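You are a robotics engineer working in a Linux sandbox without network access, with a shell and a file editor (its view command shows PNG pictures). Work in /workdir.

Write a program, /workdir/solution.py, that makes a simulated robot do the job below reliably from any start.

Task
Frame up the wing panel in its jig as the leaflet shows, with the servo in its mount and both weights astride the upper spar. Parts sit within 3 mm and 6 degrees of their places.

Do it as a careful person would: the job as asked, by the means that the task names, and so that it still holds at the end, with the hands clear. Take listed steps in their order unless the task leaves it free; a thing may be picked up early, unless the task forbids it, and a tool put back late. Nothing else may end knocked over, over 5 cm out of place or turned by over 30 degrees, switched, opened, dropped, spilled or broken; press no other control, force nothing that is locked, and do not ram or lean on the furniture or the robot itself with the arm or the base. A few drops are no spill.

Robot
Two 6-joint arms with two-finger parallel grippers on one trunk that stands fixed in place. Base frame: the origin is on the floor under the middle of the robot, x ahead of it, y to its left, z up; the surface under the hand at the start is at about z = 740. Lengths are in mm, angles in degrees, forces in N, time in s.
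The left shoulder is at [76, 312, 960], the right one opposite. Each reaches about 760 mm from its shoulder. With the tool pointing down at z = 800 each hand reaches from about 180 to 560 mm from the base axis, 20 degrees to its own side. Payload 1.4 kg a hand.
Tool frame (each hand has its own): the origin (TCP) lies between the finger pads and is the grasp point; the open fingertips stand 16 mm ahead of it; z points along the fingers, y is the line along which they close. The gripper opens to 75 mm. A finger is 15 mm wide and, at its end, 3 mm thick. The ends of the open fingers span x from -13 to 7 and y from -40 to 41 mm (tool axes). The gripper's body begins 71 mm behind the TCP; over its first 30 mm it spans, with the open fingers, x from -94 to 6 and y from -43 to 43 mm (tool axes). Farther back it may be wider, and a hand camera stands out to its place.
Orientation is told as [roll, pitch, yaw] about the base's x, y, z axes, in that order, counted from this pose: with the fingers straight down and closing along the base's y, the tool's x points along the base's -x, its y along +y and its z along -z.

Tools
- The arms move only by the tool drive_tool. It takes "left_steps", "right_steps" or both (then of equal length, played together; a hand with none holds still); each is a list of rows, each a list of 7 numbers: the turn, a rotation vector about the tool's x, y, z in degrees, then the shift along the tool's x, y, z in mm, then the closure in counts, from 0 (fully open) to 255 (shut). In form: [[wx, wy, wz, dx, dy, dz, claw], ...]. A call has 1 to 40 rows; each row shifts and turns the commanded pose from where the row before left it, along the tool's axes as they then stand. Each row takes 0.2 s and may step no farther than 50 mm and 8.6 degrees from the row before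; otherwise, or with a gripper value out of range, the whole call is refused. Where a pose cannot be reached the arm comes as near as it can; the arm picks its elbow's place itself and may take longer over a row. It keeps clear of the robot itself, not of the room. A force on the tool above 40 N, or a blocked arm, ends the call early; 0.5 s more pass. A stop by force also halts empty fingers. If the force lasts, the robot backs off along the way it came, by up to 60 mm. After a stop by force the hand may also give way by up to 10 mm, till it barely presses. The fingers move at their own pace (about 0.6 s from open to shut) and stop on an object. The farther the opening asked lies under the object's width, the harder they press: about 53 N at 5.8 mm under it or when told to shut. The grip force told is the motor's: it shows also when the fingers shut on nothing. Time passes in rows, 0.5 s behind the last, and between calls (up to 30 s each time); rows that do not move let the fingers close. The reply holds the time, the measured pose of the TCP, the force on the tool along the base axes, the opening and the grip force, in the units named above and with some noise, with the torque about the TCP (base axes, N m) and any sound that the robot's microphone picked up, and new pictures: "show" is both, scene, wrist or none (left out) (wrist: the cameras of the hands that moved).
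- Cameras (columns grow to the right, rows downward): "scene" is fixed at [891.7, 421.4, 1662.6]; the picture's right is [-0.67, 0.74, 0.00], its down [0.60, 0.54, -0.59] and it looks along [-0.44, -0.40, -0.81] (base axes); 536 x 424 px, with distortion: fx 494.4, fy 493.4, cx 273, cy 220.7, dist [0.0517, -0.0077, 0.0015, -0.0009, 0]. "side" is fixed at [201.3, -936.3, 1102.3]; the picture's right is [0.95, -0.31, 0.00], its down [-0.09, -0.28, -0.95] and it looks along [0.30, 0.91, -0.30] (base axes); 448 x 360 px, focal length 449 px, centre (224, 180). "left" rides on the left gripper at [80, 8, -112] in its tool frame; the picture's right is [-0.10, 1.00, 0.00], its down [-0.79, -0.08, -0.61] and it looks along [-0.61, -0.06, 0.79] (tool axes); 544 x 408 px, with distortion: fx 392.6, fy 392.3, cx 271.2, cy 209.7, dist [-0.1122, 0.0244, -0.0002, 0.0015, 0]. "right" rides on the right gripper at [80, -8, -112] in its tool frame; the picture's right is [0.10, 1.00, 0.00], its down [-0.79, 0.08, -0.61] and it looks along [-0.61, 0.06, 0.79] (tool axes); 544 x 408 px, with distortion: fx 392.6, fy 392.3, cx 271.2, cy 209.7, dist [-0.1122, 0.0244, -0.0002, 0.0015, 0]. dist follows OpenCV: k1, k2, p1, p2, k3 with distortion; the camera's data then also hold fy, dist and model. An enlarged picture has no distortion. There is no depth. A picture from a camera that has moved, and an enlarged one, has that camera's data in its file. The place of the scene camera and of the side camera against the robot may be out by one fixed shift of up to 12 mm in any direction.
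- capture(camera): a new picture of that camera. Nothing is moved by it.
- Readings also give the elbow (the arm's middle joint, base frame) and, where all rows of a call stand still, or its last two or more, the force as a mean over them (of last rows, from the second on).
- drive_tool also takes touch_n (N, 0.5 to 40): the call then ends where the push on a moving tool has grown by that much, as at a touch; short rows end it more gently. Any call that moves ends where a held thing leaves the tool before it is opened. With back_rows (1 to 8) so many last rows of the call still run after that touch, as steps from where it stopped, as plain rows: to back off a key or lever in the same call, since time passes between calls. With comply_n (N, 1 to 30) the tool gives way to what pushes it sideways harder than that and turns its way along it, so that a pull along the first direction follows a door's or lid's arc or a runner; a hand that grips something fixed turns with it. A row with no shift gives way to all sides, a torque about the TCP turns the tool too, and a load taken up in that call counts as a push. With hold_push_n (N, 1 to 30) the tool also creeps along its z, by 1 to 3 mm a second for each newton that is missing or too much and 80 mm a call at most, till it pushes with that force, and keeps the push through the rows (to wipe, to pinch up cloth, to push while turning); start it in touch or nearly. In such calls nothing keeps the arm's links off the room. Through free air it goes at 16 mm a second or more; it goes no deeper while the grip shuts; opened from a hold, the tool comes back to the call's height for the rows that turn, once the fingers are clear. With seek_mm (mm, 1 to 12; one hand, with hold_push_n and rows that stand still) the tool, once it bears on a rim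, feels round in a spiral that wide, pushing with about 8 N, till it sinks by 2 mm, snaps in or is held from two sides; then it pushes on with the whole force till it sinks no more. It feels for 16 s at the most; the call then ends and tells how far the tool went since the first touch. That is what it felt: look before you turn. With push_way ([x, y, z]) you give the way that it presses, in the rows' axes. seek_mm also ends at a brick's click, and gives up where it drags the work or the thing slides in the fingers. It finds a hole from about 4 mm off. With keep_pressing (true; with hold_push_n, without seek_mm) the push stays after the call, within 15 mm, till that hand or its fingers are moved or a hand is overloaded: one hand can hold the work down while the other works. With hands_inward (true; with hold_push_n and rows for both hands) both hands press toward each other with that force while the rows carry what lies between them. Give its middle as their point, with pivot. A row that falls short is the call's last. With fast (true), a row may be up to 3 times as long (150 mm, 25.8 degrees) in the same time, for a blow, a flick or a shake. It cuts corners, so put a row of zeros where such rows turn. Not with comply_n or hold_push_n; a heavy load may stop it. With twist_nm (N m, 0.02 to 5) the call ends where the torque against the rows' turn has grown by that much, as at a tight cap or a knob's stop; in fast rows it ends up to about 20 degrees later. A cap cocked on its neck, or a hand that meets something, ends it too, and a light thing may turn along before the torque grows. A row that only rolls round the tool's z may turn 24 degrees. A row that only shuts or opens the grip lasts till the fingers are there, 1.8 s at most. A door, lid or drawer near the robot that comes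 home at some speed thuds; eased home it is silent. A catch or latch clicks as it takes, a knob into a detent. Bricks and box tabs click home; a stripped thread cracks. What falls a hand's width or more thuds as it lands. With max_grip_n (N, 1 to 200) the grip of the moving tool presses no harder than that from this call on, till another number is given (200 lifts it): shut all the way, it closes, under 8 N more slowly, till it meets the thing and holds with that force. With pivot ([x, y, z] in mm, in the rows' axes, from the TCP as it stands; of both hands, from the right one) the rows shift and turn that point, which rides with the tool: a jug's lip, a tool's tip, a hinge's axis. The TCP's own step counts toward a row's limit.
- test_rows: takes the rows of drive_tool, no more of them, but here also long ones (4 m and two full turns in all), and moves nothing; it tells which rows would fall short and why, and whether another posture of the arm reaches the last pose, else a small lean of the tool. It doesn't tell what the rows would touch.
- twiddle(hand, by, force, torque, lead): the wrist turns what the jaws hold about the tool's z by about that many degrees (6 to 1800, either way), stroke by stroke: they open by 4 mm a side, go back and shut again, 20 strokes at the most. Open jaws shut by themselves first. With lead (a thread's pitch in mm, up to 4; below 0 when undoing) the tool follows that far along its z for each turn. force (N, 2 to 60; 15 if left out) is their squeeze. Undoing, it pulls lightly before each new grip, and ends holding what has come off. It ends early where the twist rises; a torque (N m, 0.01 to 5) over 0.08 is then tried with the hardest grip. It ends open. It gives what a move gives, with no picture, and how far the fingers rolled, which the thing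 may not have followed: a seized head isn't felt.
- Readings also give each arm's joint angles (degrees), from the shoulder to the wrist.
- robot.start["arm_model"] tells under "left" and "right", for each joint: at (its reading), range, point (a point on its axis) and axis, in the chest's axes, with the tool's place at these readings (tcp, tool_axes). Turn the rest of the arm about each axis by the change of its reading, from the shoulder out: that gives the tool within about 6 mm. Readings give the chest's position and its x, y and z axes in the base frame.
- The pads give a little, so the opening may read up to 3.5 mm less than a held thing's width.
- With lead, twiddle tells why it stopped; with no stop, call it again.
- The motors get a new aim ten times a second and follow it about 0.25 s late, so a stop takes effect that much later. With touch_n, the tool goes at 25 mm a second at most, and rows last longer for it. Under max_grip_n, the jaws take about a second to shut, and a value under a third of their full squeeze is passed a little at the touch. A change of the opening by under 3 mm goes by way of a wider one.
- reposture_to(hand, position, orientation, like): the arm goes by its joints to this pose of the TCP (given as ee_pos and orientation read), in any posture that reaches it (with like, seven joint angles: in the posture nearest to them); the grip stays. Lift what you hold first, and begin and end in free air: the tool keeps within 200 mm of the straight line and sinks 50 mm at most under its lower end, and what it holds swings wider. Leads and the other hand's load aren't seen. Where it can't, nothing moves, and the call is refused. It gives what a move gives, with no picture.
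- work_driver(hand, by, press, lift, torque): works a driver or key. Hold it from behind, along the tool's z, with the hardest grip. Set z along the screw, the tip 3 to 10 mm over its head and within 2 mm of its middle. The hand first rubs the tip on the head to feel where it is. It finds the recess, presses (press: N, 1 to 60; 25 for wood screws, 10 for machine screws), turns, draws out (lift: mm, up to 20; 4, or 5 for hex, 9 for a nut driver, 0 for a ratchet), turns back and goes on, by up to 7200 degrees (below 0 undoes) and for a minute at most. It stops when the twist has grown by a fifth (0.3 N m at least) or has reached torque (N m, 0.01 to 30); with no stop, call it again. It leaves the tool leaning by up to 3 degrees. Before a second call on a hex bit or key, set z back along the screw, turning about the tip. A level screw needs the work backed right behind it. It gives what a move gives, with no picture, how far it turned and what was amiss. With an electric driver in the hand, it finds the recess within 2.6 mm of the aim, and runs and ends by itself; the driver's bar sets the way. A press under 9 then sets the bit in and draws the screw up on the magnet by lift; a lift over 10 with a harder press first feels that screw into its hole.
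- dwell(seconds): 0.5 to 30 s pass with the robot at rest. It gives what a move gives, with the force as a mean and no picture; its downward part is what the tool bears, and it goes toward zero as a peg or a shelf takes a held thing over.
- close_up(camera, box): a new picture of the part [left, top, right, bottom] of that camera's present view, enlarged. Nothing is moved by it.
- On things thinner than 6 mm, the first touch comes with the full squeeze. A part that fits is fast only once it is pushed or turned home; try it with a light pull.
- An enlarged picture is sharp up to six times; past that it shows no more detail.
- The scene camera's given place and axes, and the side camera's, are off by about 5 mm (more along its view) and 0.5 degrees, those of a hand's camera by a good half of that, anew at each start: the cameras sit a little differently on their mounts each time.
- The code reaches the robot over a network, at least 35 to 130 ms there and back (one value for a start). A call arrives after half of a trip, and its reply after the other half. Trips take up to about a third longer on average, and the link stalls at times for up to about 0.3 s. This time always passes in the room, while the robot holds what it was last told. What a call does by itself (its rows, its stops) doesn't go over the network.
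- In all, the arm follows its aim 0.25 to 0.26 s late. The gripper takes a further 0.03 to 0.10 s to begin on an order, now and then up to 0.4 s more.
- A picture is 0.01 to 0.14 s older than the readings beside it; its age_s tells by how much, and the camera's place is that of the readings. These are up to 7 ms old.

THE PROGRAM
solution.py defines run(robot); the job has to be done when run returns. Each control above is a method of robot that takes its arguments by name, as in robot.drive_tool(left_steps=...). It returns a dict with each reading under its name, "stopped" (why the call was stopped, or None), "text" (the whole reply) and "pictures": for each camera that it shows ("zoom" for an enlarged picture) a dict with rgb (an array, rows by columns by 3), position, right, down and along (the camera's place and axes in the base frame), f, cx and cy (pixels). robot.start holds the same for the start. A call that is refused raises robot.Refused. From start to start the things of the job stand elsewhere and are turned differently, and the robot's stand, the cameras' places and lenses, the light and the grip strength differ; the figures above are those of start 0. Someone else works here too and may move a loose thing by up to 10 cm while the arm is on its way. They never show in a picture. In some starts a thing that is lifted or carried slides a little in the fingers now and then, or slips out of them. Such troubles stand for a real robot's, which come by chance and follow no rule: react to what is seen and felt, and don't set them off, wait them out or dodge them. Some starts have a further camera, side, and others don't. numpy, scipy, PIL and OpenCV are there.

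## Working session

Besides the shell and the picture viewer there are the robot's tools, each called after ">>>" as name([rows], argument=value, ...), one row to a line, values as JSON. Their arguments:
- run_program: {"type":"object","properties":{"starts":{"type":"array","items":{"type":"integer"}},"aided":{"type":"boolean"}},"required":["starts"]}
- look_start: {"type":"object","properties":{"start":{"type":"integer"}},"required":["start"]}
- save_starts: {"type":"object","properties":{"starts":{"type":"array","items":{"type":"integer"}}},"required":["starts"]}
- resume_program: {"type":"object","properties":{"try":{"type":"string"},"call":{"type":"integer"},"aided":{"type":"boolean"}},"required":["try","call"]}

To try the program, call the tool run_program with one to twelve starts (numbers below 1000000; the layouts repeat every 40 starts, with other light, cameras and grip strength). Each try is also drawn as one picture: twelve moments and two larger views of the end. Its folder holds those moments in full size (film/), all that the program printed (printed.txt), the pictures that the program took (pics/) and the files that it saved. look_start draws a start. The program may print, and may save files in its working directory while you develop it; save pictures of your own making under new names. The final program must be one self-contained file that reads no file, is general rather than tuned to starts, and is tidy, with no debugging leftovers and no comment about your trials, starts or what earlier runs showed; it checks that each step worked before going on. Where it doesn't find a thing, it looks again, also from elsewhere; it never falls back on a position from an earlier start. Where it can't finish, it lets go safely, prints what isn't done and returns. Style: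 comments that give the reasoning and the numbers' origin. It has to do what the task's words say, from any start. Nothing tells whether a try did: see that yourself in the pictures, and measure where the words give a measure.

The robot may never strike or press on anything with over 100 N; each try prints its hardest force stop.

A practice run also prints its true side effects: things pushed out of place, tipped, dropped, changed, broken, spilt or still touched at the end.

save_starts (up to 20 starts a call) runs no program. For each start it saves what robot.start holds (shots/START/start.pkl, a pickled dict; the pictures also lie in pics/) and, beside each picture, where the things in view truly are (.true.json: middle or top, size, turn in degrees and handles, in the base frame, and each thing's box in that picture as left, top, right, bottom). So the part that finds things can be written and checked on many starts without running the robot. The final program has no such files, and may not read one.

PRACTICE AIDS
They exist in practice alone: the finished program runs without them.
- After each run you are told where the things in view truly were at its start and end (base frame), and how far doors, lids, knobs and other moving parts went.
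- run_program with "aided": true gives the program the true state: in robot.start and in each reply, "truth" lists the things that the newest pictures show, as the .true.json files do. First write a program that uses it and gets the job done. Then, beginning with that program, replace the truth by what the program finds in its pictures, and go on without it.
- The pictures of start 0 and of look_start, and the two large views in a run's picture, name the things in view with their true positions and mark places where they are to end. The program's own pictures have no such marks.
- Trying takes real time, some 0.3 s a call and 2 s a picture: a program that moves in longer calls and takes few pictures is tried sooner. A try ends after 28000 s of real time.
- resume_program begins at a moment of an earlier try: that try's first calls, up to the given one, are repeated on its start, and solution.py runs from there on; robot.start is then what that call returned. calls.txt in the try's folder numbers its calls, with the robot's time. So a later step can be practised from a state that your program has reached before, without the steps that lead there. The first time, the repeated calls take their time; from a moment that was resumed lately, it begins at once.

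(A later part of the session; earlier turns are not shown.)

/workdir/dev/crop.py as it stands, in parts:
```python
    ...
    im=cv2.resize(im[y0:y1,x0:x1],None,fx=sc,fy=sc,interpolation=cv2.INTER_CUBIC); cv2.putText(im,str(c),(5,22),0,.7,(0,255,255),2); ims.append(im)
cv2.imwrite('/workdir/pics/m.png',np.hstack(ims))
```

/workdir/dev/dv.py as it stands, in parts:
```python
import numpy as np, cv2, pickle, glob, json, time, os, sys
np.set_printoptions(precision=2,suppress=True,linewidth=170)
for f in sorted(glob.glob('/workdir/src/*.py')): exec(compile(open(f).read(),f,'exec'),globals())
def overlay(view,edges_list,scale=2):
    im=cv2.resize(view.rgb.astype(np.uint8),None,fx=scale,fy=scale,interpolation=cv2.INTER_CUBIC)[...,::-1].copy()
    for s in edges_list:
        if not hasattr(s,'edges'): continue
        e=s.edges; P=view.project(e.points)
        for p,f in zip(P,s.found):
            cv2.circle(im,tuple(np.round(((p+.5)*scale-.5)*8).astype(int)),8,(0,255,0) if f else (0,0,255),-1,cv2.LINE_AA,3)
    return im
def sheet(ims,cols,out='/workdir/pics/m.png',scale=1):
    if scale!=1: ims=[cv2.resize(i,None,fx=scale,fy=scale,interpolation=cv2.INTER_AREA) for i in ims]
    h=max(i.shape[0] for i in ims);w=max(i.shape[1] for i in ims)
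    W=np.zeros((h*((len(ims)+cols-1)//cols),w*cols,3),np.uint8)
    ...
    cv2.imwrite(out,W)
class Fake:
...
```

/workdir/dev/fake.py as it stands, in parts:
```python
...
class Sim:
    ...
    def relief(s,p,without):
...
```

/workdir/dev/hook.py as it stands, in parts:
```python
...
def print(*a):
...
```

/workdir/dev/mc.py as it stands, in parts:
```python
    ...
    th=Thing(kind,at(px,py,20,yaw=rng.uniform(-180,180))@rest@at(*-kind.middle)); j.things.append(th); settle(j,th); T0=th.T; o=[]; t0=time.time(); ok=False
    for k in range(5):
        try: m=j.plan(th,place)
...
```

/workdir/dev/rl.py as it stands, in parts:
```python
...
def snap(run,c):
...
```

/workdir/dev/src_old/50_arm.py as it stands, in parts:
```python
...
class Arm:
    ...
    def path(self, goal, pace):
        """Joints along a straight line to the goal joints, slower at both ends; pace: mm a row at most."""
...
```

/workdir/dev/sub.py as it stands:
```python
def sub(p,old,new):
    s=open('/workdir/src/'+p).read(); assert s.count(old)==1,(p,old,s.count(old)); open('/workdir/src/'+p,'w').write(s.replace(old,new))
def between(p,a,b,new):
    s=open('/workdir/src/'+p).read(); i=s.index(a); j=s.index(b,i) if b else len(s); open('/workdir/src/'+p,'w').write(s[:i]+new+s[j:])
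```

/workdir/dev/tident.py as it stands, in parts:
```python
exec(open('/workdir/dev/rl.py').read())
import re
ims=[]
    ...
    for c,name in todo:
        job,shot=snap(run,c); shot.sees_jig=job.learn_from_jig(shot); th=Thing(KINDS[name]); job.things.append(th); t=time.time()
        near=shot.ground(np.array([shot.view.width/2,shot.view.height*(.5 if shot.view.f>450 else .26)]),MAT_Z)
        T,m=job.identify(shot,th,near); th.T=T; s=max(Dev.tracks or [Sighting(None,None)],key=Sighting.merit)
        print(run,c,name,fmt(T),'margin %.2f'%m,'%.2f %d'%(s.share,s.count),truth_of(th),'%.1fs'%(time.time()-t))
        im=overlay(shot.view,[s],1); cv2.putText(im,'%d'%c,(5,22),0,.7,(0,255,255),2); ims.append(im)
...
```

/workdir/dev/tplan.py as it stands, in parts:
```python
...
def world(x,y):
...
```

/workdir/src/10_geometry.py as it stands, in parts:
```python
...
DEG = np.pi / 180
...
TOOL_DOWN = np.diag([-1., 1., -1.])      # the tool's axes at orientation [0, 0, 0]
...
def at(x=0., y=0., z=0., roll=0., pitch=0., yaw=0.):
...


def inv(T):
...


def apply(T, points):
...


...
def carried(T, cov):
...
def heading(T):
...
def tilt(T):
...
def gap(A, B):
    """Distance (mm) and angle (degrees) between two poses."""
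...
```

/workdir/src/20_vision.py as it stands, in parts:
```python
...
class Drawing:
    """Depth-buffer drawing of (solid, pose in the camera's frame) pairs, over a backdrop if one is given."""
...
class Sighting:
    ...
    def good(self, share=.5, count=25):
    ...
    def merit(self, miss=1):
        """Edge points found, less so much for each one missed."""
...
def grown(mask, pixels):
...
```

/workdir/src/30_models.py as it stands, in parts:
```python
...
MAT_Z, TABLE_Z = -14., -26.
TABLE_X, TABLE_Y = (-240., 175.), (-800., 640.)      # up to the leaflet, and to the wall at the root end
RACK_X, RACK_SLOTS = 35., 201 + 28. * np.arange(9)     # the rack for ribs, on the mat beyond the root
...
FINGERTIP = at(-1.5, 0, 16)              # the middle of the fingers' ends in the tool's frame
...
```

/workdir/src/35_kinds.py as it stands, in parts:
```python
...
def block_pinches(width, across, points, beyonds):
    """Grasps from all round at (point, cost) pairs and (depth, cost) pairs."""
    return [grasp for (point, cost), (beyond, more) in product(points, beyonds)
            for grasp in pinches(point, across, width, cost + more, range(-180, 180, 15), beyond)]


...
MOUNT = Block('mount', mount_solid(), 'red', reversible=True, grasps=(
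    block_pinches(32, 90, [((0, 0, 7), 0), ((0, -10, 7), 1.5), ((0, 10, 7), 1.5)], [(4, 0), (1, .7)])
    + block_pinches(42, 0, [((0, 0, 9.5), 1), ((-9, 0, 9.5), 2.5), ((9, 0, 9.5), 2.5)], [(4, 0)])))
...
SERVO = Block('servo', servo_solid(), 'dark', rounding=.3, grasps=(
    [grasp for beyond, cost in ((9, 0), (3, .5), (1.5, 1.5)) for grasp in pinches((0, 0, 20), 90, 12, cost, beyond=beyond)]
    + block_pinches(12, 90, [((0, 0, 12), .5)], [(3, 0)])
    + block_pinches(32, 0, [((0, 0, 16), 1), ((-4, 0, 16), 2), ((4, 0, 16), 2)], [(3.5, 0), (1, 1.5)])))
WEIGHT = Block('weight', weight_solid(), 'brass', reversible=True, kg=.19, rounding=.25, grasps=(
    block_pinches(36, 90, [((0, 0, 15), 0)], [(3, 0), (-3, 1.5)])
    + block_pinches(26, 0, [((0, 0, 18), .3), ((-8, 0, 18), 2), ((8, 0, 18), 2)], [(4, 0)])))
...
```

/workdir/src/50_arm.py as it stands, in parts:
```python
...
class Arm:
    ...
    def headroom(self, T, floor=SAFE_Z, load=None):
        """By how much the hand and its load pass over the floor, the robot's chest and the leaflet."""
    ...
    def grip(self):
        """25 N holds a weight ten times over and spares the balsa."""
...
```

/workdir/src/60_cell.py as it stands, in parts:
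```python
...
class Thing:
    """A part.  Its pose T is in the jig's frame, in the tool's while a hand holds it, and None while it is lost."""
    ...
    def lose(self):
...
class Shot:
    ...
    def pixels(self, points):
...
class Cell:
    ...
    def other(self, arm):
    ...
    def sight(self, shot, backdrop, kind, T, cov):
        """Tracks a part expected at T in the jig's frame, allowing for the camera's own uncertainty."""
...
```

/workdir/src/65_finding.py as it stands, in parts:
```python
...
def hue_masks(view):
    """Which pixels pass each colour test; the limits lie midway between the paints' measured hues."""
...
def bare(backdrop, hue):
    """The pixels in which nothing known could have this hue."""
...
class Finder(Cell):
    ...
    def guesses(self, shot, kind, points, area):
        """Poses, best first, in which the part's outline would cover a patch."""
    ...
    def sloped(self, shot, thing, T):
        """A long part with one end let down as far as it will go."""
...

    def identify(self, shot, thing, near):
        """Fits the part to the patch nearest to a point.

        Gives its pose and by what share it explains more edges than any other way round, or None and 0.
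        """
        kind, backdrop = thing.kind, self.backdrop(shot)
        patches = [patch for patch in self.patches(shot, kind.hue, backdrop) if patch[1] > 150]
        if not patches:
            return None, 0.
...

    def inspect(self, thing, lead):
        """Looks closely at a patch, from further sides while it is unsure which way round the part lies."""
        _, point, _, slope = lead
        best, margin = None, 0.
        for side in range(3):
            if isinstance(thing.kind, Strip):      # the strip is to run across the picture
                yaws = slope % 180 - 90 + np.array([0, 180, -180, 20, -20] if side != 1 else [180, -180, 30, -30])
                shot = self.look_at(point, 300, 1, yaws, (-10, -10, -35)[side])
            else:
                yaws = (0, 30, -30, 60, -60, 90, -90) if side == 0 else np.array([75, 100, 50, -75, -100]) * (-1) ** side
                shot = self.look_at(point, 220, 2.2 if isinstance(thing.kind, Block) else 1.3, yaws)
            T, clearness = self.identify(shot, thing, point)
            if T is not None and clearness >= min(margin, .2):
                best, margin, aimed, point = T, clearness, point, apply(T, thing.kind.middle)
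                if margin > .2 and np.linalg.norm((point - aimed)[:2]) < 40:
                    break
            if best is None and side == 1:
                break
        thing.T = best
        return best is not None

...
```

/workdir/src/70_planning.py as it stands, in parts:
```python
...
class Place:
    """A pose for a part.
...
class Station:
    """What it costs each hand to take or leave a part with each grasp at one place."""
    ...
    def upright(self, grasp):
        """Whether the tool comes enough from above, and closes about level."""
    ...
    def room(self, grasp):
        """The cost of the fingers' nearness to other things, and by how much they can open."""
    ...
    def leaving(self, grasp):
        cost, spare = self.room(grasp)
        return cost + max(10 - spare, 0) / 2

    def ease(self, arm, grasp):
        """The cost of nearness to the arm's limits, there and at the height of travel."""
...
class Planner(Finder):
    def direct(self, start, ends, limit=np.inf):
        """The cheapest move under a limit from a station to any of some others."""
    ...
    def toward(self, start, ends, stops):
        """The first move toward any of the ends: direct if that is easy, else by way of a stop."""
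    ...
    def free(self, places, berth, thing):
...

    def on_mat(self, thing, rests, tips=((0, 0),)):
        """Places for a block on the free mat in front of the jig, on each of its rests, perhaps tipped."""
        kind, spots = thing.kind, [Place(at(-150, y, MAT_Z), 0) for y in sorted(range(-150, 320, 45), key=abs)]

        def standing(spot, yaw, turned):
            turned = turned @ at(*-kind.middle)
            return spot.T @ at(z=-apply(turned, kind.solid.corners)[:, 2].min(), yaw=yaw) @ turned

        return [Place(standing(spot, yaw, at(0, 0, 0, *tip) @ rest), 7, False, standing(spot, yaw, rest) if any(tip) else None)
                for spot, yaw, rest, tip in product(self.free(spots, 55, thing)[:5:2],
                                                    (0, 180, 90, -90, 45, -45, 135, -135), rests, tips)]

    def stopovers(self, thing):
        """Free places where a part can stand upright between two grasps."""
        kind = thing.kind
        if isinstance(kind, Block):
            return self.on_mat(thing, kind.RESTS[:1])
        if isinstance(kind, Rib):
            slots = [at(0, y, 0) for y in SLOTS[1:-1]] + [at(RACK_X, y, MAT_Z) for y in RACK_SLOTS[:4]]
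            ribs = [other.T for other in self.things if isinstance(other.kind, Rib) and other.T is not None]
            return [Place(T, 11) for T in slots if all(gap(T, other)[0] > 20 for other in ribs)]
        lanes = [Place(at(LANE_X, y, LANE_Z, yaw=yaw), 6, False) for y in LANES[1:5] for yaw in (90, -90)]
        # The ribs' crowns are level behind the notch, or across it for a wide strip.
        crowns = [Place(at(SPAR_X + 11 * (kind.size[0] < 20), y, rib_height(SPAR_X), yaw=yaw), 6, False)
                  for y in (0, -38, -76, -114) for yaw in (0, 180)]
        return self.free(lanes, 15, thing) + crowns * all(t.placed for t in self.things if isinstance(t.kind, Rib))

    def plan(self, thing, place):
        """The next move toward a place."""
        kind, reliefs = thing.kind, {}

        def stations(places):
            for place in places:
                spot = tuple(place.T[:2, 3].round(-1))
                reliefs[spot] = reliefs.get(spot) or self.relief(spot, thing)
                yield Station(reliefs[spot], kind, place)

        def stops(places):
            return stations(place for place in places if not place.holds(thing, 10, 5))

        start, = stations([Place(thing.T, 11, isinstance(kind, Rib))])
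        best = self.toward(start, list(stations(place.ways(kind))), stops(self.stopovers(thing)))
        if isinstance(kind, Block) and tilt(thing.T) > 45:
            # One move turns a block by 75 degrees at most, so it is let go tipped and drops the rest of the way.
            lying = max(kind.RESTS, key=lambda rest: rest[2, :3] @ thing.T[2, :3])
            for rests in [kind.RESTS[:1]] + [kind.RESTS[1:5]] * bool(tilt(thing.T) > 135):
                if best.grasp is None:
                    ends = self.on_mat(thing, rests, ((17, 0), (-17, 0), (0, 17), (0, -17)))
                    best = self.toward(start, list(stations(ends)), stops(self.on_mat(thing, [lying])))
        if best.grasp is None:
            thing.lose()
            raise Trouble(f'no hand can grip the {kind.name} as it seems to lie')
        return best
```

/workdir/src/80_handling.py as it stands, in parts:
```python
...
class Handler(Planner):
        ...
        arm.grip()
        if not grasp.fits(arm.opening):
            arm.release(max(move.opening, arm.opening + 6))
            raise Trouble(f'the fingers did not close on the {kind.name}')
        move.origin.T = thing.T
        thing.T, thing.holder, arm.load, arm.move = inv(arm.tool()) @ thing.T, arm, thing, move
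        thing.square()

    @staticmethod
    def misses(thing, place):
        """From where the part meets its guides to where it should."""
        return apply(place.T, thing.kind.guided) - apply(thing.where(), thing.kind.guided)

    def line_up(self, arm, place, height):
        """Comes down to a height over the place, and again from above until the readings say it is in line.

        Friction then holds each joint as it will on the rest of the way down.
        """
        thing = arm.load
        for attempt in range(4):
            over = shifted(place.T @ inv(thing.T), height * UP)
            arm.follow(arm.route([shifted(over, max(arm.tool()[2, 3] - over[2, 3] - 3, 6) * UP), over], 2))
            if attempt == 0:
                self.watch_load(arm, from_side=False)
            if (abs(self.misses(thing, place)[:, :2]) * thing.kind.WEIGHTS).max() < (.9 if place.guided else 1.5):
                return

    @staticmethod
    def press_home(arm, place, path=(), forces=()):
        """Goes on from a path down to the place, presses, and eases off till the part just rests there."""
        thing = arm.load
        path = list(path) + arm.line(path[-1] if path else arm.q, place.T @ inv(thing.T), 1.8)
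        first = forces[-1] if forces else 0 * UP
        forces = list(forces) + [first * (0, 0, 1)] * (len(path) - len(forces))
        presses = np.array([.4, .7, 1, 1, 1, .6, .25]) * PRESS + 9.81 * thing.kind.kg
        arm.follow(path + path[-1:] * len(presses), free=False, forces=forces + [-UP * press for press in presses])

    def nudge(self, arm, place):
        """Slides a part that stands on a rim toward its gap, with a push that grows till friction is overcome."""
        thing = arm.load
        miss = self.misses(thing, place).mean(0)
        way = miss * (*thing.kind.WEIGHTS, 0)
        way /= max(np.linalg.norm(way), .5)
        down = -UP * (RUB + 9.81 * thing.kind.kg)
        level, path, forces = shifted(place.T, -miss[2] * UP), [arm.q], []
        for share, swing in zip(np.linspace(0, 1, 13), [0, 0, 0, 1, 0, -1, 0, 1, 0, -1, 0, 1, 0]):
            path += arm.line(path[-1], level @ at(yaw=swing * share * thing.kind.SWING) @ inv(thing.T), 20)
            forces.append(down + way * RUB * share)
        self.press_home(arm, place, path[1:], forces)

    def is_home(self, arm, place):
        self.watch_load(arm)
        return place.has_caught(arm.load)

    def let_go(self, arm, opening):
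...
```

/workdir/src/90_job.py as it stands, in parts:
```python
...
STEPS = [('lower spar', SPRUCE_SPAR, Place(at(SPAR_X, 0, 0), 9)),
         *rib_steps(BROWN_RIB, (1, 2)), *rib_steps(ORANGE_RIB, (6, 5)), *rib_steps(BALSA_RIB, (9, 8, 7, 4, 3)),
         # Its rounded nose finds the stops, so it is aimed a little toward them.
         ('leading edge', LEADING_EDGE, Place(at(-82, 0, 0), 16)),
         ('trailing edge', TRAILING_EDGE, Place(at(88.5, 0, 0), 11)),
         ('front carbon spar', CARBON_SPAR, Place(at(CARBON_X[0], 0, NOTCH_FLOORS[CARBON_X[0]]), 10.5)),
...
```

```bash
cd /workdir; cat > dev/why.py <<'E'
import sys; sys.path.insert(0,'/workdir/dev')
from tplan import *
def why(x,y,kind,T):
    j=world(x,y); j.things=j.things[:15]; th=Thing(kind,T); j.things.append(th)
    s=Station(j.relief(T[:3,3],th),kind,Place(T,11,False))
    up=[g for g in kind.grasps if s.upright(g)]; room=[g for g in up if s.room(g)[0]<99]
    print(kind.name,(x,y),'upright',len(up),'room',len(room))
    stops=[Station(j.relief(p.T[:3,3],th),kind,p) for p in j.stopovers(th)]
    for g in [g for g in room if j.left.headroom(T@g.tool,-np.inf)>=-15][:12]:
        tool=T@g.tool; e=Rotation.from_matrix(tool[:3,:3]@TOOL_DOWN).as_euler('xyz',degrees=True)
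        print('   w',g.width,e.round(),'tip',(g.tool@FINGERTIP)[:3,3],'lean %.0f'%(180-tilt(g.tool)),'head %.0f'%j.left.headroom(tool,-np.inf),[ '%.0f'%a.ease(tool) for a in j.arms],s.room(g),'stop up',stops[0].upright(g),stops[0].room(g))
why(467,-160,MOUNT,at(-202,-119,-15.4,-4,-26,10))
why(467,-110,WEIGHT,at(-203,-21,-15.8,-29,12,113))
why(417,-110,MOUNT,at(-209,-157,-17.8,11,19,-149))
why(417,-110,MOUNT,at(-206,301,-17.8,-34,0,85))
why(417,-10,SERVO,at(-198,225,-14.0,0,0,25))
E
python3 dev/why.py v
```

```text
mount (467, -160) upright 114 room 92
   w 42 [-4. 19.  7.] tip [-2.83  0.    6.67] lean 45 head 715 ['-9', '44'] (1.5, 16) stop up True (inf, 0.0)
   w 42 [   4.  -34. -174.] tip [-3.46  0.    7.5 ] lean 60 head 605 ['-9', '-9'] (1.5, 16) stop up False (inf, 0.0)
   w 42 [   4.  -19. -173.] tip [-2.83  0.    6.67] lean 45 head 697 ['-9', '-9'] (1.5, 16) stop up True (inf, 0.0)
   w 42 [   4.   -4. -172.] tip [7.   0.   6.04] lean 30 head 774 ['-9', '-9'] (0.0, 16) stop up True (1.5, 16)
   w 42 [-4. 19.  7.] tip [-11.83   0.     6.67] lean 45 head 731 ['-9', '46'] (1.5, 16) stop up True (inf, 0.0)
   w 42 [   4.  -34. -174.] tip [-12.46   0.     7.5 ] lean 60 head 620 ['-9', '-9'] (0.0, 16) stop up False (inf, 0.0)
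   w 42 [   4.  -19. -173.] tip [-11.83   0.     6.67] lean 45 head 713 ['-9', '-9'] (0.0, 16) stop up True (inf, 0.0)
   w 42 [-4. 19.  7.] tip [6.17 0.   6.67] lean 45 head 700 ['-9', '42'] (0.0, 16) stop up True (inf, 0.0)
   w 42 [   4.  -34. -174.] tip [5.54 0.   7.5 ] lean 60 head 590 ['-9', '-9'] (1.5, 16) stop up False (inf, 0.0)
   w 42 [   4.  -19. -173.] tip [6.17 0.   6.67] lean 45 head 682 ['-9', '-9'] (0.0, 16) stop up True (inf, 0.0)
weight (467, -110) upright 58 room 54
   w 36 [  14.  -30. -164.] tip [ 0.   2.6 13.5] lean 60 head 668 ['18', '-9'] (0.0, 16) stop up False (inf, 0.0)
   w 36 [-12.  16.  20.] tip [ 0.    2.12 12.88] lean 45 head 739 ['28', '35'] (0.0, 16) stop up True (inf, 0.0)
   w 36 [-14.  30.  16.] tip [ 0.   2.6 13.5] lean 60 head 676 ['23', '18'] (0.0, 16) stop up False (inf, 0.0)
   w 36 [  14.  -30. -164.] tip [-0.  -2.6 16.5] lean 60 head 668 ['17', '-9'] (0.0, 16) stop up False (inf, 0.0)
   w 36 [-12.  16.  20.] tip [-0.   -2.12 17.12] lean 45 head 742 ['28', '34'] (0.0, 16) stop up True (inf, 0.0)
   w 36 [-14.  30.  16.] tip [-0.  -2.6 16.5] lean 60 head 675 ['23', '17'] (0.0, 16) stop up False (inf, 0.0)
   w 26 [ 32.  27. -44.] tip [-5.17 -0.   15.17] lean 45 head -14 ['-9', '21'] (0.0, 16) stop up True (0.0, 16)
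mount (417, -110) upright 108 room 91
   w 42 [-12.  25.  22.] tip [ 2.83 -0.    6.67] lean 45 head -13 ['2', '45'] (1.5, 16) stop up True (1.5, 16)
   w 42 [-12.  25.  22.] tip [-6.17 -0.    6.67] lean 45 head -10 ['2', '44'] (0.0, 16) stop up True (1.5, 16)
mount (417, -110) upright 114 room 73
   w 32 [  0. -41. 175.] tip [0.   3.86 5.96] lean 75 head 756 ['-9', '-9'] (7.0, 4) stop up False (inf, 0.0)
   w 32 [  0. -41. 175.] tip [0.   0.97 6.74] lean 75 head 753 ['-9', '-9'] (7.0, 4) stop up False (inf, 0.0)
   w 32 [ 0. 26. -5.] tip [0.   0.87 6.5 ] lean 60 head 1 ['42', '-9'] (7.0, 4) stop up False (inf, 0.0)
   w 32 [  0. -41. 175.] tip [ 0.   -6.14  5.96] lean 75 head 742 ['-9', '-9'] (7.0, 16) stop up False (inf, 0.0)
   w 32 [ 0. 26. -5.] tip [ 0.   -6.54  5.  ] lean 60 head 702 ['41', '-9'] (1.5, 16) stop up False (inf, 0.0)
   w 32 [ 0. 41. -5.] tip [ 0.   -6.14  5.96] lean 75 head 532 ['26', '-9'] (7.0, 16) stop up False (inf, 0.0)
   w 32 [  0. -41. 175.] tip [ 0.   13.86  5.96] lean 75 head 862 ['-9', '-9'] (3.0, 16) stop up False (inf, 0.0)
   w 32 [  0. -41. 175.] tip [ 0.   -9.03  6.74] lean 75 head 739 ['-9', '-9'] (1.5, 16) stop up False (inf, 0.0)
   w 32 [ 0. 26. -5.] tip [ 0.   -9.13  6.5 ] lean 60 head 701 ['40', '-9'] (0.0, 16) stop up False (inf, 0.0)
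   w 32 [ 0. 41. -5.] tip [ 0.   -9.03  6.74] lean 75 head 530 ['25', '-9'] (1.5, 16) stop up False (inf, 0.0)
   w 32 [  0. -41. 175.] tip [ 0.   10.97  6.74] lean 75 head 859 ['-9', '-9'] (1.5, 16) stop up False (inf, 0.0)
servo (417, -10) upright 140 room 134
   w 32 [ 0. 15. 25.] tip [-0.91  0.   12.62] lean 15 head -3 ['37', '-9'] (0.0, 16) stop up True (0.0, 16)
   w 32 [-0. 30. 25.] tip [-1.75  0.   12.97] lean 30 head 629 ['42', '-9'] (0.0, 16) stop up True (0.0, 16)
   w 32 [ 0. 15. 25.] tip [-4.91  0.   12.62] lean 15 head -3 ['36', '-9'] (0.0, 16) stop up True (0.0, 16)
   w 32 [ 0. 15. 25.] tip [ 3.09  0.   12.62] lean 15 head -3 ['38', '-9'] (0.0, 16) stop up True (0.0, 16)
   w 32 [ 0. 45. 25.] tip [-2.47  0.   13.53] lean 45 head 573 ['29', '-9'] (0.0, 16) stop up True (inf, 0.0)
   w 32 [   0.  -45. -155.] tip [-2.47  0.   13.53] lean 45 head 750 ['-9', '-9'] (0.0, 16) stop up True (0.0, 16)
   w 32 [-0. 30. 25.] tip [-5.75  0.   12.97] lean 30 head 637 ['43', '-9'] (0.0, 16) stop up True (0.0, 16)
   w 32 [-0. 30. 25.] tip [ 2.25  0.   12.97] lean 30 head 620 ['41', '-9'] (0.0, 16) stop up True (0.0, 16)
   w 32 [ 0. 15. 25.] tip [-0.26  0.   15.03] lean 15 head -1 ['37', '-9'] (0.0, 16) stop up True (0.0, 16)
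   w 32 [-0. 30. 25.] tip [-0.5   0.   15.13] lean 30 head 628 ['41', '-9'] (0.0, 16) stop up True (0.0, 16)
   w 32 [ 0. 45. 25.] tip [-6.47  0.   13.53] lean 45 head 582 ['30', '-9'] (0.0, 16) stop up True (inf, 0.0)
   w 32 [   0.  -45. -155.] tip [-6.47  0.   13.53] lean 45 head 759 ['-9', '-9'] (0.0, 16) stop up True (0.0, 16)
```

View /workdir/shots/10/pics/000_scene.png

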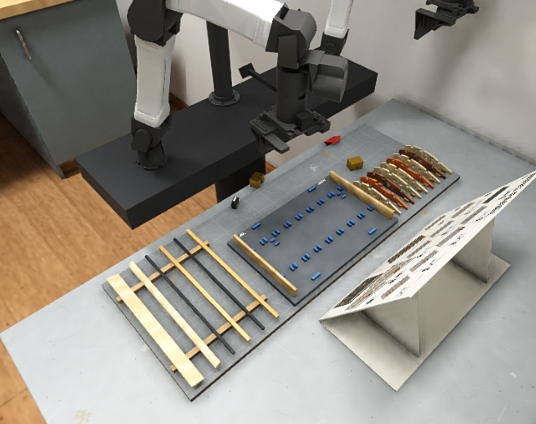

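```bash
cd /workdir; cat > /tmp/t.py <<'E'
import sys; sys.path.insert(0,'/workdir/dev')
from tplan import *
j=world(417,-10); j.things=j.things[:15]
for name,kind,place in STEPS[:16]:
    c=[t for t in j.things if t.kind is kind and not t.placed]
    if not c: j.things.append(Thing(kind)); c=j.things[-1:]
    c[0].T=place.T; c[0].placed=True
T=at(-198,225,-14.0,0,0,25); kind=SERVO
th=Thing(kind,T); j.things.append(th)
s=Station(j.relief(T[:3,3],th),kind,Place(T,11,False)); place=STEPS[16][2]
ends=[Station(j.relief(place.T[:3,3],th),kind,place)]
for p in j.stopovers(th):
    st=Station(j.relief(p.T[:3,3],th),kind,p); print(p.T[:2,3],heading(p.T).round(),j.direct(s,[st]).cost,j.direct(st,ends).cost)
for g in kind.grasps:
    if ends[0].upright(g) and ends[0].room(g)[0]<99: print(g.width,(g.tool@FINGERTIP)[:3,3],Rotation.from_matrix((place.T@g.tool)[:3,:3]@TOOL_DOWN).as_euler('xyz',degrees=True).round(),ends[0].room(g),[round(ends[0].ease(a,g),1) for a in j.arms])
E
python3 /tmp/t.py
```

```text
[-149.97  -15.  ] 0.0 inf 2.5242311318884267
[-150.03  -15.  ] 180.0 inf inf
[-150.    -14.97] 90.0 inf 14.29439056053021
[-150.    -15.03] -90.0 inf inf
[-149.98  -14.98] 45.0 inf 3.918985418092812
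[-149.98  -15.02] -45.0 inf 2.5321042865868226
[-150.02  -14.98] 135.0 inf inf
[-150.02  -15.02] -135.0 inf 2.6106092803873326
[-149.97  -60.  ] 0.0 inf 2.494573441419427
[-150.03  -60.  ] 180.0 inf 14.135706658251056
[-150.    -59.98] 90.0 inf 13.867277152091738
[-150.    -60.02] -90.0 inf inf
[-149.98  -59.98] 45.0 inf 3.9756226448878933
[-149.98  -60.02] -45.0 inf 2.501031888950642
[-150.02  -59.98] 135.0 inf inf
[-150.02  -60.02] -135.0 inf 2.5374451595893506
[-149.97 -105.  ] 0.0 inf 2.477477083545126
[-150.03 -105.  ] 180.0 inf 13.584411552572117
[-150.   -104.97] 90.0 inf 13.701964891053269
[-150.   -105.03] -90.0 inf inf
[-149.98 -104.98] 45.0 inf 4.079739095169699
[-149.98 -105.02] -45.0 inf 2.4826660412540242
[-150.02 -104.98] 135.0 inf 14.56130113565899
[-150.02 -105.02] -135.0 inf 2.476871882339256
12 [ 0.  0. 17.] [ 0.  0. 90.] (1.5, 16) [inf, np.float64(0.7)]
12 [ 0.  0. 17.] [  0.   0. -90.] (1.5, 16) [inf, inf]
12 [ 0.    0.78 17.1 ] [  0. -15.  90.] (7.0, 16) [inf, np.float64(0.4)]
12 [-0.   -0.78 17.1 ] [-0. 15. 90.] (7.0, 16) [inf, inf]
12 [-0.   -0.78 17.1 ] [  0. -15. -90.] (7.0, 16) [np.float64(0.6), inf]
12 [ 0.    0.78 17.1 ] [  0.  15. -90.] (7.0, 16) [inf, inf]
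12 [ 0.   0.  18.5] [ 0.  0. 90.] (0.0, 16) [inf, np.float64(0.7)]
12 [ 0.   0.  18.5] [  0.   0. -90.] (0.0, 16) [inf, inf]
12 [ 0.    0.39 18.55] [  0. -15.  90.] (1.5, 16) [inf, np.float64(0.4)]
12 [-0.   -0.39 18.55] [-0. 15. 90.] (1.5, 16) [inf, inf]
12 [-0.   -0.39 18.55] [  0. -15. -90.] (1.5, 16) [np.float64(0.6), inf]
12 [ 0.    0.39 18.55] [  0.  15. -90.] (1.5, 16) [inf, inf]
12 [ 0.    0.75 18.7 ] [  0. -30.  90.] (7.0, 16) [inf, np.float64(0.3)]
12 [-0.   -0.75 18.7 ] [-0. 30. 90.] (7.0, 8) [inf, inf]
12 [-0.   -0.75 18.7 ] [  0. -30. -90.] (7.0, 16) [np.float64(0.4), inf]
12 [ 0.    0.75 18.7 ] [  0.  30. -90.] (7.0, 8) [inf, np.float64(2.7)]
```

```bash
cd /workdir; cp -r src dev/src_025; python3 - <<'E'
exec(open('dev/sub.py').read())
# planner: tipped places in general
sub('35_kinds.py',"range(-180, 180, 15), beyond)]","range(-180, 180, 10), beyond)]")
between('70_planning.py',"    def on_mat(","    def stopovers(",'''    def on_mat(self, thing, rests, tips=()):
        """Places for a block on the free mat in front of the jig, on each of its rests, and tipped by some angles."""
        kind, own = thing.kind, thing.T[1, 3]
        spots = self.free([Place(at(-150, y, MAT_Z), 0) for y in range(-165, 350, 30)], 55, thing)
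        spots = dict.fromkeys(min(spots, key=lambda spot: abs(spot.T[1, 3] - y)) for y in (-15, -105, own / 2, own))

        def standing(spot, yaw, turned):
            turned = turned @ at(*-kind.middle)
            return spot.T @ at(z=-apply(turned, kind.solid.corners)[:, 2].min(), yaw=yaw) @ turned

        places = []
        for spot, yaw, rest in product(spots, (0, 180, 90, -90, 45, -45, 135, -135), rests):
            flat, (long, wide, high) = standing(spot, yaw, rest), abs(rest[:3, :3]) @ kind.size
            places.append(Place(flat, 7, False))
            for tip, (roll, pitch, base) in product(tips, ((1, 0, wide), (0, 1, long))):
                if abs(tip) * DEG < .8 * np.arctan2(base, high):       # so that it falls back, not over
                    places.append(Place(standing(spot, yaw, at(roll=roll * tip, pitch=pitch * tip) @ rest), 7, False, flat))
        return places

''')
sub('70_planning.py',"""        return cost + max(10 - spare, 0) / 2
""","""        drop = 0 if self.place.tipped is None else gap(self.T, self.place.tipped)[1]
        return cost + max(10 - spare, 0) / 2 + drop / 10
""")
between('70_planning.py',"        if isinstance(kind, Block) and tilt(thing.T) > 45:","        if best.grasp is None:\n            thing.lose()",'''        if isinstance(kind, Block):
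            # Else it is stood up, or at least moved to where it is easier to grip.  One move turns it by
            # 75 degrees at most, so it may be let go tipped and drop the rest of the way.
            lying = max(kind.RESTS, key=lambda rest: rest[2, :3] @ thing.T[2, :3])
            for rests in kind.RESTS[:1], kind.RESTS[1:5] if tilt(lying) > 135 else [], [lying]:
                if best.grasp is None:
                    ends = list(stops(self.on_mat(thing, rests, (17, -17, 34, -34))))
                    best = self.toward(start, ends, stops(self.on_mat(thing, [lying]) if tilt(lying) > 45 else []))
''')
E
sed -i 's/for k in range(5):/for k in range(6):/' dev/mc.py
(timeout 550 python3 dev/mc.py 1 120 > /tmp/mc1.txt 2>&1 &  timeout 550 python3 dev/mc.py 2 30 side > /tmp/mc2.txt 2>&1; wait); cat /tmp/mc1.txt /tmp/mc2.txt | sed 's/np.int64//g' | cut -c1-260
```

```text
ok  ((417), (-160)) mount base x 210 at(-205,271,-16.4,9,-26,-22) tilt 27 L(-3,0,7.5)p43 y45 c6.9>-149,286T L(0,0,5.5)p0 y180 c2.5>-150,-15 R(-0,-0,6.0)p-10 y90 c3.9 3s
BAD ((417), (-160)) servo base x 208 at(-203,-134,-15.7,15,-18,-40) tilt 24 FAIL 1s
ok  ((417), (-10)) servo base x 210 at(-202,28,-14.9,-7,-19,20) tilt 20 R(3,0,15.2)p40 y-90 c6.8>-150,-105 R(-0,-2,11.3)p15 y90 c1.2>-150,-15 R(0,0,18.5)p0 y90 c2.5 4s
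fails 1 of 120
<sys>:0: UserWarning: Gimbal lock detected. Setting third angle to zero since it is not possible to uniquely determine all angles.
ok  ((517), (-110)) servo base x 366 at(-153,-155,-8.0,-82,90,0) tilt 90 R(-1,-0,16.6)p10 y-45 c4.2>-141,-114 R(-3,-0,15.2)p40 y-90 c5.1>-150,-105 R(0,0,18.5)p0 y-90 c2.7 11s
ok  ((417), (-160)) servo base x 257 at(-147,64,-8.0,-168,90,0) tilt 90 R(-1,-0,17.2)p20 y90 c4.1>-150,-2 R(-3,-0,15.2)p40 y-90 c5.4>-150,-105 R(0,0,18.6)p15 y-90 c4.1 6s
ok  ((467), (-10)) servo base x 261 at(-195,19,-2.8,-178,-51,-178) tilt 129 R(2,0,18.7)p33 y90 c7.7>-150,-92T R(1,0,14.2)p43 y-90 c5.9>-150,-109T R(0,0,18.6)p-15 y90 c4.1 3s
ok  ((417), (-60)) servo base x 245 at(-159,-61,-8.0,166,90,0) tilt 90 R(-1,-0,17.2)p20 y90 c4.3>-150,-2 R(-3,-0,15.2)p40 y-90 c5.6>-150,-105 R(0,0,18.6)p15 y-90 c5.0 6s
ok  ((417), (-60)) servo base x 274 at(-133,317,-8.0,-41,-90,0) tilt 90 L(0,0,16.0)p0 y-90 c4.2>-150,-28 R(1,0,14.2)p-43 y90 c6.4>-150,-19T R(-0,-0,18.6)p15 y90 c4.8 5s
BAD ((417), (-110)) servo base x 207 at(-204,-199,-10.0,-117,61,3) tilt 103 FAIL 1s
ok  ((467), (-10)) servo base x 299 at(-181,122,-8.0,167,-90,0) tilt 90 L(1,0,16.6)p-10 y-90 c3.9>-150,88 R(3,0,15.2)p40 y-90 c5.4>-150,-105 R(0,0,18.6)p-15 y90 c4.1 10s
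ok  ((467), (-160)) servo base x 330 at(-124,85,-8.0,162,90,0) tilt 90 R(-1,-0,14.8)p-20 y90 c3.8>-150,88 R(-2,-0,13.3)p40 y-90 c5.2>-150,-105 R(0,0,18.5)p0 y-90 c2.5 10s
ok  ((417), (-60)) servo base x 245 at(-164,-185,-8.0,127,90,0) tilt 90 R(-1,-0,16.6)p10 y90 c4.0>-150,-2 R(-3,-0,15.2)p40 y-90 c5.6>-150,-105 R(0,0,18.6)p15 y-90 c5.0 5s
ok  ((517), (-160)) servo base x 321 at(-184,179,-8.0,-147,90,0) tilt 90 L(-1,-0,14.8)p-20 y-0 c3.9>-137,165 R(-3,-0,15.2)p40 y135 c5.2>-150,-15 R(0,0,18.5)p0 y90 c2.7 11s
BAD ((417), (-110)) servo base x 221 at(-198,168,-8.0,97,-90,0) tilt 90 FAIL 1s
BAD ((417), (-110)) servo base x 212 at(-211,93,-12.2,-70,-64,-174) tilt 81 FAIL 1s
ok  ((517), (-10)) servo base x 310 at(-199,422,-5.5,-142,-50,180) tilt 120 L(1,0,18.2)p40 y90 c3.9>-150,238 R(3,0,15.2)p40 y135 c5.3>-150,-105 R(0,0,18.6)p15 y-90 c6.0 8s
ok  ((417), (-10)) servo base x 273 at(-139,165,-8.0,111,90,0) tilt 90 R(-3,-0,15.2)p40 y-90 c5.5>-150,-105 R(-1,0,12.6)p10 y0 c1.8>-150,-15 R(0,0,18.5)p0 y90 c2.5 3s
ok  ((517), (-160)) servo base x 307 at(-203,193,-8.7,130,-58,180) tilt 110 R(1,0,17.8)p-30 y90 c3.9>-150,92 L(2,0,13.3)p23 y45 c7.1>-147,108T R(0,0,18.5)p0 y-90 c2.5 7s
ok  ((467), (-110)) servo base x 258 at(-200,51,-4.8,-162,-48,-175) tilt 130 L(2,0,19.0)p26 y45 c9.0>-142,53T R(2,0,13.3)p40 y-90 c5.5>-150,-105 R(0,0,18.5)p0 y90 c2.4 3s
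fails 3 of 30
```

```bash
cd /workdir; python3 dev/tident.py 024_start16:345:trail 2>&1 | tail -3; python3 - <<'E'
exec(open('/workdir/dev/rl.py').read())
job,shot=snap('024_start16',345)
im=shot.view.rgb.astype(np.uint8)[...,::-1].copy()
for x in range(-280,-100,40):
    for y in range(-800,-400,50):
        p=shot.pixels(np.array([x,y,TABLE_Z]))
        cv2.circle(im,tuple(p.astype(int)),2,(0,0,255),-1); cv2.putText(im,'%d,%d'%(x,y),tuple(p.astype(int)),0,.3,(255,0,0),1)
a=cv2.imread('/workdir/pics/m.png')[:306,:408]; cv2.imwrite('/workdir/pics/m.png',np.hstack([cv2.resize(im,None,fx=1.5,fy=1.5),cv2.resize(a,(816,612))]))
E
```

```text
024_start16 345 trailing edge (-208.8 -671.5 -23.6|-0.5 -5.4 -89.9) margin 0.55 0.85 133 TRUE [-10. -37.  31.] yaw -86.0 tilt 3 off [198.82 634.1   50.74] 0.7sTraceback (most recent call last):
  File "<stdin>", line 8, in <module>
    return _nx.concatenate(arrs, 1, dtype=dtype, casting=casting)
           ~~~~~~~~~~~~~~~^^^^^^^^^^^^^^^^^^^^^^^^^^^^^^^^^^^^^^^
ValueError: all the input array dimensions except for the concatenation axis must match exactly, but along dimension 0, the array at index 0 has size 615 and the array at index 1 has size 612
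```

View /workdir/pics/m.png

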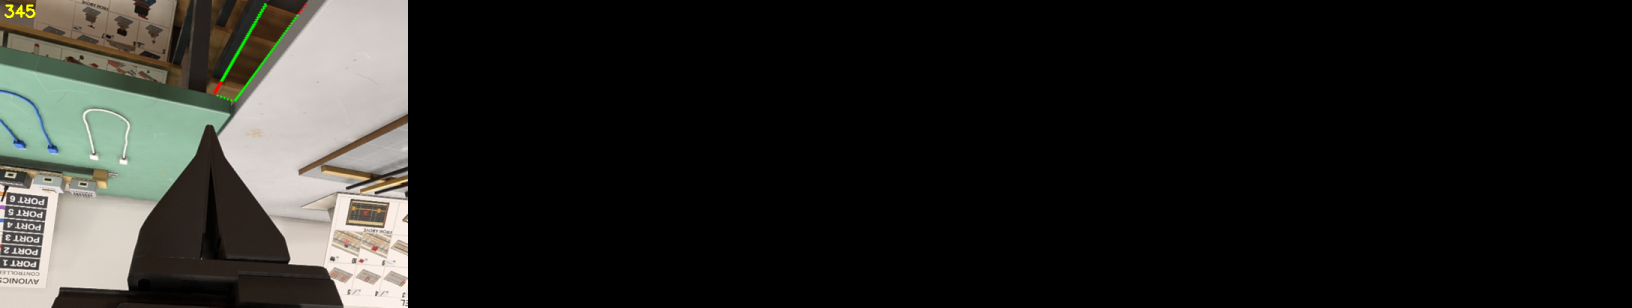

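```bash
cd /workdir; python3 - <<'E'
exec(open('dev/sub.py').read())
sub('30_models.py',"(-800., 640.)","(-680., 640.)")
between('65_finding.py',"    def identify(self, shot, thing, near):","    def inspect(",'''    @staticmethod
    def fills(shot, backdrop, kind, T):
        """Any pair of edges may fit a strip, so an unexplained colour must lie between them and end there."""
        drawing = Drawing(shot.view, [(kind.solid, inv(shot.T) @ T)], backdrop.up, backdrop)
        coloured, ground, light = hue_masks(shot.view)[kind.hue], bare(backdrop, kind.hue), shot.view.smooth.mean(2)
        inside = drawing.face >= drawing.first
        around = grown(inside, 7) & ~grown(inside, 3) & ground
        if ((inside & ground & coloured).sum() <= max(.3 * (inside & ground).sum(), .12 * inside.sum())
                or (around & coloured).sum() >= .3 * around.sum()):
            return False
        # A wooden floor beyond the bench has the hue of balsa, but lies in the shade.
        expected = np.exp(drawing.looks[drawing.face[inside], 1].mean()) * np.percentile(light[around], 75)
        return np.median(light[inside]) > .45 * expected

    def identify(self, shot, thing, near):
        """Fits the part to the patch nearest to a point.

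        Gives its pose and by what share it explains more edges than any other way round, or None and 0.
        """
        kind, backdrop = thing.kind, self.backdrop(shot)
        patches = [patch for patch in self.patches(shot, kind.hue, backdrop) if patch[1] > 150]
        if not patches:
            return None, 0.
        points, area = min(patches, key=lambda patch: np.linalg.norm(patch[0] - near, axis=1).min() - patch[1] / 50)
        cov, sightings = carried(at(*kind.middle), kind.GUESSED), []
        for T in [T for guess in self.guesses(shot, kind, points, area) for T in self.rests(shot, thing, guess)]:
            T = T if isinstance(kind, Block) else self.sloped(shot, thing, T)
            sighting = self.sight(shot, backdrop, kind, T, cov)
            if sighting.good(.4):
                sighting = self.sight(shot, backdrop, kind, self.rests(shot, thing, sighting.T)[0], cov / 9)
                sightings += [sighting] * bool(self.fills(shot, backdrop, kind, sighting.T))
        best = max(sightings, key=lambda sighting: sighting.merit(2), default=None)
        if best is None or not best.good(.6, 60):
            return None, 0.
        turned = [other.merit(2) for other in sightings
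                  if min(gap(best.T @ at(yaw=yaw), other.T)[1] for yaw in (0, 180 * kind.reversible)) > 45]
        return self.rests(shot, thing, best.T)[0], (best.merit(2) - max(turned, default=-best.count)) / best.count

''')
E
cp src/65_finding.py /tmp/f.py; sed -i 's/        return np.median(light\[inside\]) > .45 \* expected/        Dev.ratio.append(round(float(np.median(light[inside]) \/ expected),2)); return True/' src/65_finding.py; sed -i 's/(-680., 640.)/(-800., 640.)/' src/30_models.py
sed 's/th=Thing(KINDS\[name\]);/th=Thing(KINDS[name]); Dev.ratio=[];/; s/,truth_of(th),/,Dev.ratio[:1],min(Dev.ratio or [0]),/' dev/tident.py > /tmp/ti.py; python3 /tmp/ti.py 024_start16:345:trail $(ls runs | grep 024_) 2>&1 | cut -c1-150; cp /tmp/f.py src/65_finding.py;  sed -i 's/(-800., 640.)/(-680., 640.)/' src/30_models.py
```

```text
024_start16 345 trailing edge (-208.8 -671.5 -23.6|-0.5 -5.4 -89.9) margin 0.55 0.85 133 [0.29] 0.27 0.8s
024_start0 374 mount None margin 0.00 0.00 0 [] 0 0.0s
024_start0 376 mount None margin 0.00 0.00 0 [] 0 0.0s
024_start0 383 mount (-199.9 -179.1 -14.8|-25.4 16.0 121.2) margin 0.25 0.88 128 [1.26] 1.25 2.1s
024_start0 385 mount (-200.7 -178.3 -14.7|-25.6 16.7 121.1) margin 0.85 0.98 150 [1.14] 1.12 2.1s
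024_start0 387 servo (-169.4 -46.9 -14.0|-0.4 0.2 -45.7) margin 0.57 0.92 211 [1.53] 1.17 1.7s
024_start0 392 weight (27.9 492.0 -26.0|-0.1 -0.2 77.8) margin 0.24 0.81 120 [0.84] 0.83 0.9s
024_start0 394 weight (-214.1 104.1 -18.9|-10.4 14.7 139.8) margin 0.63 1.00 117 [1.19] 0.96 2.1s
024_start1 246 leading edge (74.6 -503.1 -24.8|0.5 -0.7 103.4) margin 0.98 1.00 285 [0.61] 0.61 0.4s
024_start12 120 orange rib None margin 0.00 0.00 0 [] 0 0.1s
024_start12 133 orange rib None margin 0.00 0.20 21 [] 0 1.3s
024_start12 135 orange rib None margin 0.00 0.18 17 [] 0 2.0s
024_start12 137 orange rib None margin 0.00 0.06 6 [] 0 1.5s
024_start12 139 orange rib None margin 0.00 0.24 31 [] 0 1.4s
024_start12 141 orange rib None margin 0.00 0.00 0 [] 0 0.0s
024_start13 286 trailing edge None margin 0.00 0.18 35 [] 0 0.6s
024_start13 288 trailing edge None margin 0.00 0.51 48 [] 0 0.6s
024_start13 301 trailing edge None margin 0.00 0.20 24 [] 0 0.8s
024_start13 303 trailing edge None margin 0.00 0.27 11 [] 0 0.8s
024_start13 321 trailing edge None margin 0.00 0.54 49 [0.63] 0.61 1.2s
024_start13 323 trailing edge None margin 0.00 0.60 21 [0.62] 0.62 0.9s
024_start13 331 trailing edge None margin 0.00 0.29 33 [] 0 0.7s
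024_start13 333 trailing edge None margin 0.00 0.24 31 [] 0 0.8s
024_start13 337 trailing edge None margin 0.00 0.60 29 [0.75] 0.75 0.9s
024_start13 339 trailing edge None margin 0.00 0.60 26 [0.76] 0.76 0.9s
024_start13 345 trailing edge None margin 0.00 0.59 20 [0.63] 0.61 1.3s
024_start16 306 trailing edge None margin 0.00 0.21 39 [] 0 0.8s
024_start16 308 trailing edge None margin 0.00 0.21 39 [] 0 0.8s
024_start16 315 trailing edge None margin 0.00 0.21 39 [] 0 0.8s
024_start16 317 trailing edge None margin 0.00 0.26 47 [] 0 0.8s
024_start16 345 trailing edge (-208.8 -671.5 -23.6|-0.5 -5.4 -89.9) margin 0.55 0.85 133 [0.29] 0.27 0.8s
024_start3 312 leading edge None margin 0.00 0.22 18 [] 0 0.8s
024_start3 314 leading edge None margin 0.00 0.20 9 [] 0 0.8s
024_start3 316 leading edge None margin 0.00 0.21 24 [] 0 0.9s
024_start3 318 leading edge None margin 0.00 0.26 48 [] 0 0.7s
024_start3 321 leading edge None margin 0.00 0.00 0 [] 0 0.0s
024_start3 323 leading edge None margin 0.00 0.00 0 [] 0 0.0s
024_start3 325 leading edge None margin 0.00 0.21 9 [] 0 0.9s
024_start3 327 leading edge None margin 0.00 0.18 9 [] 0 0.9s
024_start3 329 leading edge None margin 0.00 0.00 0 [] 0 0.5s
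024_start8 347 mount (-94.8 318.1 -13.8|-0.3 0.6 146.1) margin 1.05 0.90 215 [1.57] 1.56 2.2s
024_start8 360 servo (-162.9 -180.8 -14.0|0.6 0.4 60.0) margin 0.64 0.89 204 [2.53] 1.68 1.9s
024_start8 364 weight (-83.1 217.0 -14.1|-0.1 0.2 67.4) margin 0.58 0.85 146 [1.02] 1.02 1.6s
024_start8 366 weight (-130.5 412.0 -14.1|-0.3 0.0 127.7) margin 0.48 0.99 165 [1.0] 0.98 1.2s
```

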